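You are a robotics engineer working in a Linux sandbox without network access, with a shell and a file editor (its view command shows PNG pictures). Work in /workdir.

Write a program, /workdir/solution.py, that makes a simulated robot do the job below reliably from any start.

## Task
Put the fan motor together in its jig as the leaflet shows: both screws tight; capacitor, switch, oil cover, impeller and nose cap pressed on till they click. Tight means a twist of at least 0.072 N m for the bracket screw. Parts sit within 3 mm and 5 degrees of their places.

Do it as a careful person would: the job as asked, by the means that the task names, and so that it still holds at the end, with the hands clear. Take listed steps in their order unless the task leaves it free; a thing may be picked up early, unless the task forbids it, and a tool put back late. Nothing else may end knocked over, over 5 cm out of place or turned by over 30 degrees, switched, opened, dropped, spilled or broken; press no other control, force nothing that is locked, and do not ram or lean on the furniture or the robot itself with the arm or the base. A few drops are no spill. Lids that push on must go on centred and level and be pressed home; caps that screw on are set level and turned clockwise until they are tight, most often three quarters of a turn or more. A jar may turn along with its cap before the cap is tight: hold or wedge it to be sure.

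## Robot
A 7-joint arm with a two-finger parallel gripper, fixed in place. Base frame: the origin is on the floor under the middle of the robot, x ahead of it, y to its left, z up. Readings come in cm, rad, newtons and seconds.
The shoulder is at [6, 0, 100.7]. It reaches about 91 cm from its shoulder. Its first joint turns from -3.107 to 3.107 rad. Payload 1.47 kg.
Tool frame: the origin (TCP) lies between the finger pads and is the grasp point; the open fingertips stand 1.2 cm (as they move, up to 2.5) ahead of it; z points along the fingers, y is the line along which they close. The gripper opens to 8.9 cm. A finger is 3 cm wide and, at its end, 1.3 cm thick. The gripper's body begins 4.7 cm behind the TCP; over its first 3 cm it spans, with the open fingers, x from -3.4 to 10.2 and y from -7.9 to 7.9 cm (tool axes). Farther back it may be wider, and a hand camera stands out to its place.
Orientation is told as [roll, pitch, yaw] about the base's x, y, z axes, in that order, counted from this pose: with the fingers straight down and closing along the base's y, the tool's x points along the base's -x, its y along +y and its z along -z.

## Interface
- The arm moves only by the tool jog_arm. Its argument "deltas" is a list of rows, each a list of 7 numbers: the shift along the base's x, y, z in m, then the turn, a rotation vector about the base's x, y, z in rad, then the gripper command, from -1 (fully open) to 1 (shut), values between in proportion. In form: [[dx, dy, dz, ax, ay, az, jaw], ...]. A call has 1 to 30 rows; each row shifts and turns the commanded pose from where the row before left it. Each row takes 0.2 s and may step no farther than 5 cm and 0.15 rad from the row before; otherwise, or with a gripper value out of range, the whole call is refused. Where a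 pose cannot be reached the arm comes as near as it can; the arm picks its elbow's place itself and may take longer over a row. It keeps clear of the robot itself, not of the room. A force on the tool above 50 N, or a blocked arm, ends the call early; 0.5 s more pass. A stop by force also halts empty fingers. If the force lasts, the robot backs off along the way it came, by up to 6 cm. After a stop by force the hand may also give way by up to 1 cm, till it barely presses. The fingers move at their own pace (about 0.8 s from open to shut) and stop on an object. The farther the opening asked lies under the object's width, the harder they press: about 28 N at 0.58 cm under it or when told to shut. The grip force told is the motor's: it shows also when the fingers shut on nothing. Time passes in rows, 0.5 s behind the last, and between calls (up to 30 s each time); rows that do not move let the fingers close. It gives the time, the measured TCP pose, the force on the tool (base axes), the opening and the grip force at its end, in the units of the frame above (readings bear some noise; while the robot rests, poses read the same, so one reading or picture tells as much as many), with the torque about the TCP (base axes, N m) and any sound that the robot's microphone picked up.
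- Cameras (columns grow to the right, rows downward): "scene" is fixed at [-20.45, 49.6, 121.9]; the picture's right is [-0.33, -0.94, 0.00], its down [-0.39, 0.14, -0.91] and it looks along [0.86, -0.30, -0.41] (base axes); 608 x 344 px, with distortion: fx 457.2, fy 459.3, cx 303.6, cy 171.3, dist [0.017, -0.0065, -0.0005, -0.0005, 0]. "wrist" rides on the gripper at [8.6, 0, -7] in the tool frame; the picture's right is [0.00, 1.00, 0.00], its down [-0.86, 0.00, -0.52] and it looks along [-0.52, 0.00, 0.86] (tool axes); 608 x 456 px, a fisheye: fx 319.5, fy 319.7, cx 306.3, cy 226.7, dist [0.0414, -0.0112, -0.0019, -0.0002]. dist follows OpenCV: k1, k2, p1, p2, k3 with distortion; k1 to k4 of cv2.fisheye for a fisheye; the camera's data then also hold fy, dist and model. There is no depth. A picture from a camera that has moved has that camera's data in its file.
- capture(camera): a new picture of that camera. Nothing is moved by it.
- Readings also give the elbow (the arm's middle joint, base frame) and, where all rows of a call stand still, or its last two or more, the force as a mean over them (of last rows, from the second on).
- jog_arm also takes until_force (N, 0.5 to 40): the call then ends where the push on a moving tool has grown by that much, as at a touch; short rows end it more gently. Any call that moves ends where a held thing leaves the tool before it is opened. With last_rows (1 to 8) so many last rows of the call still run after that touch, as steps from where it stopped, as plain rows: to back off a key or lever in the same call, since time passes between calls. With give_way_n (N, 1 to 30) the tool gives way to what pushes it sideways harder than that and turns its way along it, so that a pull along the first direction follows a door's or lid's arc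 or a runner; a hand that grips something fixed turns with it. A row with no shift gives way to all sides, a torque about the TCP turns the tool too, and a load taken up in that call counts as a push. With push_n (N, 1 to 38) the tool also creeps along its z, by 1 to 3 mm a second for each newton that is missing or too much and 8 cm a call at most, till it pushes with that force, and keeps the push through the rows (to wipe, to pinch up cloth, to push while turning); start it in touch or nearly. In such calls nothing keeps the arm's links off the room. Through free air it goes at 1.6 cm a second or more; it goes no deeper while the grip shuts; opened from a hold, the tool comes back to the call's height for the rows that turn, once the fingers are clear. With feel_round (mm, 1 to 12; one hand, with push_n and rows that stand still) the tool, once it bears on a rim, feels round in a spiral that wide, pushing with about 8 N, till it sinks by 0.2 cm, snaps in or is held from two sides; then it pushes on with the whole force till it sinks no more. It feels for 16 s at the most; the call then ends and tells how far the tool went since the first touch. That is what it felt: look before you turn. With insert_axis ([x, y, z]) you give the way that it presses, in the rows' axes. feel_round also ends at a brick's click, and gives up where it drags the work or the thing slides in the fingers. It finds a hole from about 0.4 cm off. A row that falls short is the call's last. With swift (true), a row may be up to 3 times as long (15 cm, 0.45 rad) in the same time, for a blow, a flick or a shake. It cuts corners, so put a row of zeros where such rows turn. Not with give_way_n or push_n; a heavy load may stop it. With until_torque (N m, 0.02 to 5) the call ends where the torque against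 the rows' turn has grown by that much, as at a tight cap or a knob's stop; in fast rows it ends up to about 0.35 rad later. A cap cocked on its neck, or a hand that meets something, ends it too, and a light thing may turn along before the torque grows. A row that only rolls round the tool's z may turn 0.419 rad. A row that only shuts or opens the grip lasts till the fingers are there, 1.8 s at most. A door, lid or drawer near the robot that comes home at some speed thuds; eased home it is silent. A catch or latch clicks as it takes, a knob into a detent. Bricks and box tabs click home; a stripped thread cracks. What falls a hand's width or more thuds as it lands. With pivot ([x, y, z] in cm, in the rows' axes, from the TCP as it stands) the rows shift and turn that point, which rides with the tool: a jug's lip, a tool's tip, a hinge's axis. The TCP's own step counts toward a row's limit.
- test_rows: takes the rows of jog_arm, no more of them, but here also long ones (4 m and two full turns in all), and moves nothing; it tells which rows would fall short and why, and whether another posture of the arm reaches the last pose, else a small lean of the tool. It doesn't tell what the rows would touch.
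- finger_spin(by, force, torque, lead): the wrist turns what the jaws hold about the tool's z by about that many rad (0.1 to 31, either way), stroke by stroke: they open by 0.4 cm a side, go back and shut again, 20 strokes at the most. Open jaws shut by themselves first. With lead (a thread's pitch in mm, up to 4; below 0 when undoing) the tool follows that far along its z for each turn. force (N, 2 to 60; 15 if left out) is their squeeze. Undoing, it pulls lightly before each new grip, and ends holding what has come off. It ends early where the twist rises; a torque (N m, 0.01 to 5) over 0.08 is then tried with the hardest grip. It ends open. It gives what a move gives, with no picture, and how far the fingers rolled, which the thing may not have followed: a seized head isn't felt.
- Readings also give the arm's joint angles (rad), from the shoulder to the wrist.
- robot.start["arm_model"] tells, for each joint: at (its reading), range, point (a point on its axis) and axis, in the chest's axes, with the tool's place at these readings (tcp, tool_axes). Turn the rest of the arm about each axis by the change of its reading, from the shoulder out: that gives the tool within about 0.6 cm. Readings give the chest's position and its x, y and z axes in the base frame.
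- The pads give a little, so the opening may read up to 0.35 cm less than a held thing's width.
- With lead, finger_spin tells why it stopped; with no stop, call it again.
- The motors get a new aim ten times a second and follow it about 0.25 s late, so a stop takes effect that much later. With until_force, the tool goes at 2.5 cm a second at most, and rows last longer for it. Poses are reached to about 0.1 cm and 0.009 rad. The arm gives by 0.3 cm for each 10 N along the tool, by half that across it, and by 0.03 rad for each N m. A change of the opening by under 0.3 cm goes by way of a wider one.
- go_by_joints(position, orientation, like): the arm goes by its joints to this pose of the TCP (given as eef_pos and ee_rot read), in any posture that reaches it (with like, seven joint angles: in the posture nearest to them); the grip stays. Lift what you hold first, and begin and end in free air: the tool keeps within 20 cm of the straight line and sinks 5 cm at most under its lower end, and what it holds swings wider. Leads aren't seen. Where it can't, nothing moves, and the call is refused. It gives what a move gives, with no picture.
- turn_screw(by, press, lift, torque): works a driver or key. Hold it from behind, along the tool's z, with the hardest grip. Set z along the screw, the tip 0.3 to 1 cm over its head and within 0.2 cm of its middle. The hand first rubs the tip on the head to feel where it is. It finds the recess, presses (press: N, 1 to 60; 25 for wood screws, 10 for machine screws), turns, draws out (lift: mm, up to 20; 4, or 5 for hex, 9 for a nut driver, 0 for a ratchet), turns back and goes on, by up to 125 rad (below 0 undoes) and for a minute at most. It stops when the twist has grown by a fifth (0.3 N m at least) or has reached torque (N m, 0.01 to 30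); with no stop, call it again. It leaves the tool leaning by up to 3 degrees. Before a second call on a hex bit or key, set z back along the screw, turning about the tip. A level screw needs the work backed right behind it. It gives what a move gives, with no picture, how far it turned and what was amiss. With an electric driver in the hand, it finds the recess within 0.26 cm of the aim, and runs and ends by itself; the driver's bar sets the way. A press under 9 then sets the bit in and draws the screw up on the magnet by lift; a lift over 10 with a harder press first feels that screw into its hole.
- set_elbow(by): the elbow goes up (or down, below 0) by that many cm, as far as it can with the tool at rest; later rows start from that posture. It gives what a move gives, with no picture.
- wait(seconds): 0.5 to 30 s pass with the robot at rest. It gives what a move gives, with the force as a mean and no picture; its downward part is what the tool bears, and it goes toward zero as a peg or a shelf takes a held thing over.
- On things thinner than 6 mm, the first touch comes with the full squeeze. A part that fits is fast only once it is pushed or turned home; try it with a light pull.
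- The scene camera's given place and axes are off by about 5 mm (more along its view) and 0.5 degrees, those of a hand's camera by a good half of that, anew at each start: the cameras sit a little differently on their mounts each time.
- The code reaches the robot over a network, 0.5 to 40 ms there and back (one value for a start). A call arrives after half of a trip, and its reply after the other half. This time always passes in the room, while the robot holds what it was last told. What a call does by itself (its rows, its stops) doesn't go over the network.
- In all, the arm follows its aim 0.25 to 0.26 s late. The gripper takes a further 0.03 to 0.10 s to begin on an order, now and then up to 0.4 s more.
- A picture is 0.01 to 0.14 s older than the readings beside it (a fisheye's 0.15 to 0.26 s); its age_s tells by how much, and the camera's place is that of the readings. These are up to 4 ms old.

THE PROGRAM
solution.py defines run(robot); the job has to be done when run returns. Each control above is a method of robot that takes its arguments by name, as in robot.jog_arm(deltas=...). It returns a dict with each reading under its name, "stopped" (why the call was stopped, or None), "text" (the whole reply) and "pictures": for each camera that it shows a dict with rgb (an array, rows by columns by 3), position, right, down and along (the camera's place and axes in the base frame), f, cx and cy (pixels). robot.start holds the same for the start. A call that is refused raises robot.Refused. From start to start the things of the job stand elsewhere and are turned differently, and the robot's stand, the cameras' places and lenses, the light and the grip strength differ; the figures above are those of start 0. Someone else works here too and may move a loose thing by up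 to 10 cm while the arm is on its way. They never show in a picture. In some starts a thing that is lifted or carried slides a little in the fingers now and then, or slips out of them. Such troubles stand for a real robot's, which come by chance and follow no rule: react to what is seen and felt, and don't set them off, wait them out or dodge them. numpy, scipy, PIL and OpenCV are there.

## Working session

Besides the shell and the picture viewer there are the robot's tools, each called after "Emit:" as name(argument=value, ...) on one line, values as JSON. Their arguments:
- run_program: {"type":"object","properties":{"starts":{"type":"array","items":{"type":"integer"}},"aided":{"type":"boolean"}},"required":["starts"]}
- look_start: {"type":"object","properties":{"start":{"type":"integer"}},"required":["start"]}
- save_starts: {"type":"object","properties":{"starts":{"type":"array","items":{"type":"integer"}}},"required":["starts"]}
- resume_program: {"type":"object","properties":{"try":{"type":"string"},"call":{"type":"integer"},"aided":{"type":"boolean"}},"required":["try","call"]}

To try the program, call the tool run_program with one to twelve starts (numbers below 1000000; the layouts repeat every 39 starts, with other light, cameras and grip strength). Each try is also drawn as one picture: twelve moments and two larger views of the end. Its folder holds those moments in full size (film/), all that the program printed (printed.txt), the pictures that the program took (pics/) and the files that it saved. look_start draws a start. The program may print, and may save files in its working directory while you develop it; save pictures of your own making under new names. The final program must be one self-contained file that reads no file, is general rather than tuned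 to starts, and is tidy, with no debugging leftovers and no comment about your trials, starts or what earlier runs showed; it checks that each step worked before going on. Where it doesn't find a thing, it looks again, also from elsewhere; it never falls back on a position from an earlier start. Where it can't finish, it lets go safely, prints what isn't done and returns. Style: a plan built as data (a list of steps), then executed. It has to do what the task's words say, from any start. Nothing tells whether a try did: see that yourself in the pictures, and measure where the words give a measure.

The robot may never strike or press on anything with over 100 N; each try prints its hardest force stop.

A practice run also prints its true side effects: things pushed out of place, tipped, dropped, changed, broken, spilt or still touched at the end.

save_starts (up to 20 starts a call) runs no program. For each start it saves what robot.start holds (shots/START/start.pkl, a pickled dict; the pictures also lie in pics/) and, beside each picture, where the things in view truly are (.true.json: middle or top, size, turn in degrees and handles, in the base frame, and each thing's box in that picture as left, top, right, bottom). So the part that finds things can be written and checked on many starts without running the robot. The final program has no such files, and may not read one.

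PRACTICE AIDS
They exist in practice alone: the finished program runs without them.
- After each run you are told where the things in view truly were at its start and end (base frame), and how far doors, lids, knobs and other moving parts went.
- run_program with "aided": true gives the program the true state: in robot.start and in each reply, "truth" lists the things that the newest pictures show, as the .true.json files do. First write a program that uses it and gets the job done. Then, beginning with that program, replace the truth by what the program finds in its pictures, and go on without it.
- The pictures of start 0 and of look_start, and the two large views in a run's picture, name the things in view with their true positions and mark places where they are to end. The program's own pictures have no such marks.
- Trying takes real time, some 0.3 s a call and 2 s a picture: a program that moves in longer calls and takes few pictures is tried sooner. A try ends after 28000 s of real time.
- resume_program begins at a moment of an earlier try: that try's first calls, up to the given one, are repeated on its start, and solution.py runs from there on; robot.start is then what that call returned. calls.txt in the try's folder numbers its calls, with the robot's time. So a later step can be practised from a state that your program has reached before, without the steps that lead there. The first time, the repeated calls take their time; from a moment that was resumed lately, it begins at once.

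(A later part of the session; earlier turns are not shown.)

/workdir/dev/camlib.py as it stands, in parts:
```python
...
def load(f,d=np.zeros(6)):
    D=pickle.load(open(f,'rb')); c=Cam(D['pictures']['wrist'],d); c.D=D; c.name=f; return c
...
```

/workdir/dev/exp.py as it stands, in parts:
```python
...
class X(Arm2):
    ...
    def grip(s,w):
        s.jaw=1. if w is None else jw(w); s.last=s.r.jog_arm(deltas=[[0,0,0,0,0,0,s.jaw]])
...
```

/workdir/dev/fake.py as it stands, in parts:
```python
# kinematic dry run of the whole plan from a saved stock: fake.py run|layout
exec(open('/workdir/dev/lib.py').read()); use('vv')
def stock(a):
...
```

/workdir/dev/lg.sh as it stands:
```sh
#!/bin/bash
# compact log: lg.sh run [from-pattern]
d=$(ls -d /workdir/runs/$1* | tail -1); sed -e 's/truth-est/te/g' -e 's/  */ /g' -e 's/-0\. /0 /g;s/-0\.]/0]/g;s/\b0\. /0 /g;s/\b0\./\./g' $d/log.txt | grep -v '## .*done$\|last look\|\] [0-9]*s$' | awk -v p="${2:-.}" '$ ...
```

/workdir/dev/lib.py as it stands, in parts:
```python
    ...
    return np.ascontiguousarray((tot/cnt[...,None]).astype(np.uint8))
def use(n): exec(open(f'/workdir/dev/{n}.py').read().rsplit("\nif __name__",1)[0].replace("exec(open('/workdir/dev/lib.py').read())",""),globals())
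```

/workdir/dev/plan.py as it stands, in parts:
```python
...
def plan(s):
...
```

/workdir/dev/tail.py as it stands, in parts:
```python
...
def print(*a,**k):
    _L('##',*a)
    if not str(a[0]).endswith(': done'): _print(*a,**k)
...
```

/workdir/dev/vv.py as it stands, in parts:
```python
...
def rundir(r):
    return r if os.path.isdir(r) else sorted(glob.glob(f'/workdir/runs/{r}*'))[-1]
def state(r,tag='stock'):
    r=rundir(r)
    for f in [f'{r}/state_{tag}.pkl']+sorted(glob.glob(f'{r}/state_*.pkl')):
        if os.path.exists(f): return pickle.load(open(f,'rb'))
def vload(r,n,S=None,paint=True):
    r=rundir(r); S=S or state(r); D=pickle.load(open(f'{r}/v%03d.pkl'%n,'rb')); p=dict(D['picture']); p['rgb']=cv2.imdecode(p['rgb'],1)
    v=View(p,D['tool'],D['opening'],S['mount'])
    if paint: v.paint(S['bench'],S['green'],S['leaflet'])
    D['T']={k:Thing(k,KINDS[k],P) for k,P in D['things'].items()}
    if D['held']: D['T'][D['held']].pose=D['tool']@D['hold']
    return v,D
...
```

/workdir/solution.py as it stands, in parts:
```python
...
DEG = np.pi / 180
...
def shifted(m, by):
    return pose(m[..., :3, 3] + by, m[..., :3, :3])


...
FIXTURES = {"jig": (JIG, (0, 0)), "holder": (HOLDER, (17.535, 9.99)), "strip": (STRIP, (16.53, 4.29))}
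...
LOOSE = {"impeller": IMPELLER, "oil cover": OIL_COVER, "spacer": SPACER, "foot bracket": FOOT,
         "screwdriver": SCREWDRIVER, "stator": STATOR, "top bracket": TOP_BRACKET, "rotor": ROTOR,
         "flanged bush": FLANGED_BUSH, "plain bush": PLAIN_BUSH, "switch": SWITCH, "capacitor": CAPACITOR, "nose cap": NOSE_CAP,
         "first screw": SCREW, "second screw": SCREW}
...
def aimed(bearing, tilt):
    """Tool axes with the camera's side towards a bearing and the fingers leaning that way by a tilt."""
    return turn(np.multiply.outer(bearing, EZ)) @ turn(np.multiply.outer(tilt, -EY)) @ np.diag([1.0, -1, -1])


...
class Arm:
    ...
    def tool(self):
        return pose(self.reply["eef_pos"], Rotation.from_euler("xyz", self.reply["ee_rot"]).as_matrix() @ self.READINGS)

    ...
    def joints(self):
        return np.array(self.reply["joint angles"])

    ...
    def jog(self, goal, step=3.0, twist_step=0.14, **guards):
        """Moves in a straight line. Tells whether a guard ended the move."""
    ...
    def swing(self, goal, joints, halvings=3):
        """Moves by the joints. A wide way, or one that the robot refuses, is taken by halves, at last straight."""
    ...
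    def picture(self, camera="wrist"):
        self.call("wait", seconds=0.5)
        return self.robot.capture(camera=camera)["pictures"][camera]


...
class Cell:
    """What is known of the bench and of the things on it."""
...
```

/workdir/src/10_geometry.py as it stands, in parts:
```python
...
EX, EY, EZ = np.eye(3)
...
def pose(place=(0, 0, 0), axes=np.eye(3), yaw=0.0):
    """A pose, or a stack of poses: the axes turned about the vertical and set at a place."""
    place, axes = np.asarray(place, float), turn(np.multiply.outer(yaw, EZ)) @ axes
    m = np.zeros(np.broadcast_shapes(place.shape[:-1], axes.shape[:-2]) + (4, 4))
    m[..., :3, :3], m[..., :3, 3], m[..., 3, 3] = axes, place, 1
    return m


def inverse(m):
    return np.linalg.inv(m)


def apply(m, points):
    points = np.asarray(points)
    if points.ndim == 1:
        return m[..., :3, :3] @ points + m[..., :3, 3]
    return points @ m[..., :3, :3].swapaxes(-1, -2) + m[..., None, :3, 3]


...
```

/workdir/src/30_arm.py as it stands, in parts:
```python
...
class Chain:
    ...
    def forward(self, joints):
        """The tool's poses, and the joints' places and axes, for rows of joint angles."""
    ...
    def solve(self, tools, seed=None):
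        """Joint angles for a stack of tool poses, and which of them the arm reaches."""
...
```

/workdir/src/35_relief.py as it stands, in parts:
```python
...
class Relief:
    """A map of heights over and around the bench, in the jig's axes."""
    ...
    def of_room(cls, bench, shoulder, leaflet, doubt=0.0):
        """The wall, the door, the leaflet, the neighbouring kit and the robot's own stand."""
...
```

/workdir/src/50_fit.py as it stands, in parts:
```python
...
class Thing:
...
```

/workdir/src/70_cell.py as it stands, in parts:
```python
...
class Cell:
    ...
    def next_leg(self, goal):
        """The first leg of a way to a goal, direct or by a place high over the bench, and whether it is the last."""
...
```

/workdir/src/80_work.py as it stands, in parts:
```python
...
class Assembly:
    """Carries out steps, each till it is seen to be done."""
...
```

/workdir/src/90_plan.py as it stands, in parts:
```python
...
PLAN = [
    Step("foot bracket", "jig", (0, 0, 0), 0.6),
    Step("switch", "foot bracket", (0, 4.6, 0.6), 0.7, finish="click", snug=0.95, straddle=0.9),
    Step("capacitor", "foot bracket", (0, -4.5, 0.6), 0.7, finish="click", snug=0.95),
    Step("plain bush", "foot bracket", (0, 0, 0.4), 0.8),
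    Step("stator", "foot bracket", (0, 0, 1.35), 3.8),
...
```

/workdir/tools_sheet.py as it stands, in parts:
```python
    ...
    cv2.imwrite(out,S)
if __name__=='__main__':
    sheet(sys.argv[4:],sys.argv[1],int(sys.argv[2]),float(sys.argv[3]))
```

Emit:
run_program(starts=[3,7,18,8], aided=true)

```text
start 3: the program ran to its end; ended at 92 s after 45 calls; force stops 0; side effects: none; picture: runs/037_start3/film.png
truly, at the start (base frame, cm): motor foot bracket middle [17.2, 47.7, 76.8], turned 44.0 degrees; plain bush middle [29.6, 41.0, 74.8], turned -93.0 degrees; wound stator middle [32.5, 52.1, 75.8], turned -18.0 degrees; rotor middle [47.1, 28.0, 79.3], turned 175.0 degrees; shaft spacer middle [46.1, 13.2, 74.5], turned 61.0 degrees; motor top bracket middle [38.8, 58.9, 74.6], turned 121.0 degrees; flanged bush middle [55.9, 13.9, 74.8], turned 103.0 degrees; run capacitor middle [51.7, 33.0, 74.7], turned 50.0 degrees; bracket screw middle [45.1, 51.7, 75.0], turned 1.0 degrees; speed switch middle [48.4, 18.5, 74.7], turned 45.0 degrees; oil cover middle [66.8, 21.5, 74.6], turned -51.0 degrees; fan impeller middle [48.7, 44.0, 75.1], turned -45.0 degrees; nose cap middle [41.8, 15.9, 75.0], turned 18.0 degrees; green cross screwdriver middle [64.5, 31.6, 75.5], turned -45.0 degrees; leaflet middle [63.8, 53.8, 87.3], turned -46.0 degrees
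truly, at the end (base frame, cm): motor foot bracket middle [17.2, 47.7, 76.8], turned 44.0 degrees; plain bush middle [29.6, 41.0, 74.8], turned -93.0 degrees; wound stator middle [32.5, 52.1, 75.8], turned -18.0 degrees; rotor middle [47.1, 28.0, 79.3], turned 175.0 degrees; shaft spacer middle [46.1, 13.2, 74.5], turned 61.0 degrees; motor top bracket middle [38.8, 58.9, 74.6], turned 121.0 degrees; flanged bush middle [55.9, 13.9, 74.8], turned 103.0 degrees; run capacitor middle [51.7, 33.0, 74.7], turned 50.0 degrees; bracket screw middle [45.1, 51.7, 75.0], turned 1.0 degrees; bracket screw middle [62.1, 14.0, 75.0], turned 152.0 degrees; speed switch middle [48.4, 18.5, 74.7], turned 45.0 degrees; oil cover middle [66.8, 21.5, 74.6], turned -51.0 degrees; fan impeller middle [48.7, 44.0, 75.1], turned -45.0 degrees; nose cap middle [41.8, 15.9, 75.0], turned 18.0 degrees; green cross screwdriver middle [64.5, 31.6, 75.5], turned -45.0 degrees; protection card middle [22.2, 62.7, 76.3], turned -45.0 degrees
Stopped: the arm was blocked; the commanded pose is now the measured one. Not done: foot bracket, switch, capacitor, plain bush, stator, rotor, spacer, top bracket, first screw, second screw, flanged bush, oil cover, impeller, nose cap.

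start 7: the program ran to its end; ended at 1141 s after 687 calls; force stops 0; side effects: none; picture: runs/037_start7/film.png
truly, at the start (base frame, cm): motor foot bracket middle [17.0, 42.3, 76.8], turned 168.0 degrees; plain bush middle [40.9, 7.7, 74.8], turned -103.0 degrees; wound stator middle [32.6, 46.6, 75.8], turned -42.0 degrees; rotor middle [28.8, 21.8, 79.3], turned -121.0 degrees; shaft spacer middle [62.3, 14.5, 74.5], turned -59.0 degrees; motor top bracket middle [36.3, 54.5, 74.6], turned 120.0 degrees; flanged bush middle [37.5, 11.9, 74.8], turned 10.0 degrees; run capacitor middle [55.8, 12.7, 74.7], turned -95.0 degrees; bracket screw middle [41.9, 13.7, 75.0], turned 162.0 degrees; bracket screw middle [35.1, 11.8, 75.0], turned -103.0 degrees; speed switch middle [47.7, 7.7, 74.7], turned 44.0 degrees; oil cover middle [44.0, 17.7, 74.6], turned -160.0 degrees; fan impeller middle [45.1, 40.5, 75.1], turned -45.0 degrees; nose cap middle [27.6, 34.9, 75.0], turned -117.0 degrees; green cross screwdriver middle [58.5, 28.6, 75.5], turned -44.0 degrees
truly, at the end (base frame, cm): motor foot bracket middle [34.7, 27.7, 78.0], turned -44.0 degrees; wound stator middle [34.6, 27.6, 78.3], turned -44.0 degrees; rotor middle [34.6, 27.6, 81.0], turned -121.0 degrees; shaft spacer middle [34.6, 27.6, 80.1], turned -126.0 degrees; motor top bracket middle [34.6, 27.6, 80.9], turned -44.0 degrees; flanged bush middle [37.5, 11.9, 74.8], turned 10.0 degrees; run capacitor middle [31.4, 24.4, 77.4], turned -44.0 degrees; bracket screw middle [31.7, 30.4, 81.5], turned -138.0 degrees; bracket screw middle [35.1, 11.8, 75.0], turned -103.0 degrees; speed switch middle [37.8, 30.9, 77.3], turned 136.0 degrees; oil cover middle [44.0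, 17.7, 74.6], turned -160.0 degrees; fan impeller middle [45.1, 40.5, 75.1], turned -45.0 degrees; nose cap middle [27.6, 34.9, 75.0], turned -117.0 degrees; green cross screwdriver middle [58.5, 28.6, 75.5], turned -44.0 degrees; protection card middle [18.6, 59.2, 76.3], turned -45.0 degrees; leaflet middle [58.7, 52.5, 87.3], turned -45.0 degrees
capacitor: stopped in row 19: the arm was blocked (forearm on something outside); the commanded pose is now the measured one
capacitor: the fingers met something beside the capacitor
spacer: the arm was blocked; the commanded pose is now the measured one
top bracket: the top bracket does not go in
first screw: the hand has no room over the motor
first screw: the hand has no room over the motor
first screw: the hand has no room over the motor
first screw: the hand has no room over the motor
first screw: the hand has no room over the motor
first screw: the hand has no room over the motor
first screw: the hand has no room over the motor
Stopped: the hand has no room over the motor. Not done: first screw, second screw, flanged bush, oil cover, impeller, nose cap.

start 18: the program ran to its end; ended at 777 s after 447 calls; force stops 0; side effects: none; picture: runs/037_start18/film.png
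truly, at the start (base frame, cm): motor foot bracket middle [29.8, 40.5, 76.8], turned -119.0 degrees; plain bush middle [52.4, 14.1, 74.8], turned -53.0 degrees; wound stator middle [44.3, 51.0, 75.8], turned 159.0 degrees; rotor middle [62.5, 12.7, 79.3], turned 164.0 degrees; shaft spacer middle [52.7, 23.5, 74.5], turned -167.0 degrees; motor top bracket middle [35.5, 56.5, 74.6], turned -133.0 degrees; flanged bush middle [49.4, 18.5, 74.8], turned 32.0 degrees; run capacitor middle [56.3, 18.2, 74.7], turned -21.0 degrees; bracket screw middle [45.0, 38.2, 76.2], turned 4.0 degrees; speed switch middle [45.2, 20.7, 75.6], turned -58.0 degrees; oil cover middle [69.2, 16.1, 74.6], turned -5.0 degrees; fan impeller middle [55.7, 44.0, 75.1], turned -45.0 degrees; nose cap middle [58.3, 8.8, 75.0], turned -78.0 degrees; green cross screwdriver middle [70.0, 30.9, 75.5], turned -53.0 degrees; leaflet middle [69.9, 55.8, 87.3], turned -45.0 degrees; protection card middle [29.2, 62.7, 76.3], turned -45.0 degrees
truly, at the end (base frame, cm): motor foot bracket middle [45.3, 31.2, 78.0], turned -45.0 degrees; wound stator middle [45.2, 31.1, 78.3], turned 135.0 degrees; rotor middle [45.1, 31.2, 81.0], turned 149.0 degrees; shaft spacer middle [45.2, 31.2, 80.1], turned -139.0 degrees; motor top bracket middle [45.3, 31.1, 80.9], turned 136.0 degrees; flanged bush middle [49.4, 18.5, 74.8], turned 32.0 degrees; run capacitor middle [42.1, 27.9, 77.4], turned 135.0 degrees; bracket screw middle [42.4, 34.0, 81.5], turned -41.0 degrees; bracket screw middle [72.8, 19.2, 75.0], turned -68.0 degrees; speed switch middle [48.5, 34.4, 77.3], turned -45.0 degrees; oil cover middle [69.2, 16.1, 74.6], turned -5.0 degrees; fan impeller middle [55.7, 44.0, 75.1], turned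 -45.0 degrees; nose cap middle [58.3, 8.8, 75.0], turned -78.0 degrees; green cross screwdriver middle [70.0, 30.9, 75.5], turned -53.0 degrees; protection card middle [29.2, 62.7, 76.3], turned -45.0 degrees; leaflet middle [69.9, 55.8, 87.3], turned -45.0 degrees
first screw: the hand has no room over the motor
first screw: the hand has no room over the motor
first screw: the hand has no room over the motor
first screw: the hand has no room over the motor
first screw: the hand has no room over the motor
first screw: the hand has no room over the motor
first screw: the hand has no room over the motor
Stopped: the hand has no room over the motor. Not done: first screw, second screw, flanged bush, oil cover, impeller, nose cap.

start 8: the program ran to its end; ended at 445 s after 145 calls; force stops 0; side effects: none; picture: runs/037_start8/film.png
truly, at the start (base frame, cm): motor foot bracket middle [38.7, 39.4, 76.8], turned 56.0 degrees; plain bush middle [44.6, 45.6, 74.8], turned 158.0 degrees; wound stator middle [48.0, 50.1, 75.8], turned -45.0 degrees; rotor middle [62.2, 29.1, 79.3], turned -148.0 degrees; shaft spacer middle [41.7, 27.1, 74.5], turned -61.0 degrees; motor top bracket middle [49.1, 62.8, 74.6], turned 163.0 degrees; flanged bush middle [76.9, 18.3, 74.8], turned -91.0 degrees; run capacitor middle [51.4, 19.7, 74.7], turned -111.0 degrees; bracket screw middle [44.8, 29.2, 75.0], turned 51.0 degrees; speed switch middle [60.1, 17.8, 74.7], turned -173.0 degrees; oil cover middle [62.2, 14.8, 74.6], turned 51.0 degrees; fan impeller middle [62.8, 44.0, 75.1], turned -45.0 degrees; nose cap middle [53.1, 41.2, 75.0], turned -28.0 degrees; green cross screwdriver middle [78.1, 31.9, 75.5], turned -43.0 degrees
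truly, at the end (base frame, cm): motor foot bracket middle [52.4, 31.3, 78.0], turned -45.0 degrees; plain bush middle [44.6, 45.6, 74.8], turned 158.0 degrees; wound stator middle [48.0, 50.1, 75.8], turned -45.0 degrees; rotor middle [62.2, 29.1, 79.3], turned -148.0 degrees; shaft spacer middle [41.7, 27.1, 74.5], turned -61.0 degrees; motor top bracket middle [49.1, 62.8, 74.6], turned 163.0 degrees; flanged bush middle [76.9, 18.3, 74.8], turned -91.0 degrees; run capacitor middle [51.4, 19.7, 74.7], turned -111.0 degrees; bracket screw middle [68.2, 24.0, 75.0], turned 70.0 degrees; bracket screw middle [44.8, 29.2, 75.0], turned 51.0 degrees; speed switch middle [60.1, 17.8, 74.7], turned -173.0 degrees; oil cover middle [62.2, 14.8, 74.6], turned 51.0 degrees; fan impeller middle [62.8, 44.0, 75.1], turned -45.0 degrees; nose cap middle [53.1, 41.2, 75.0], turned -28.0 degrees; green cross screwdriver middle [78.1, 31.9, 75.5], turned -43.0 degrees; protection card middle [36.3, 62.7, 76.3], turned -45.0 degrees
switch: there is no way to take the switch
switch: there is no way to take the switch
switch: there is no way to take the switch
switch: there is no way to take the switch
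switch: there is no way to take the switch
switch: there is no way to take the switch
switch: there is no way to take the switch
Stopped: there is no way to take the switch. Not done: switch, capacitor, plain bush, stator, rotor, spacer, top bracket, first screw, second screw, flanged bush, oil cover, impeller, nose cap.
```

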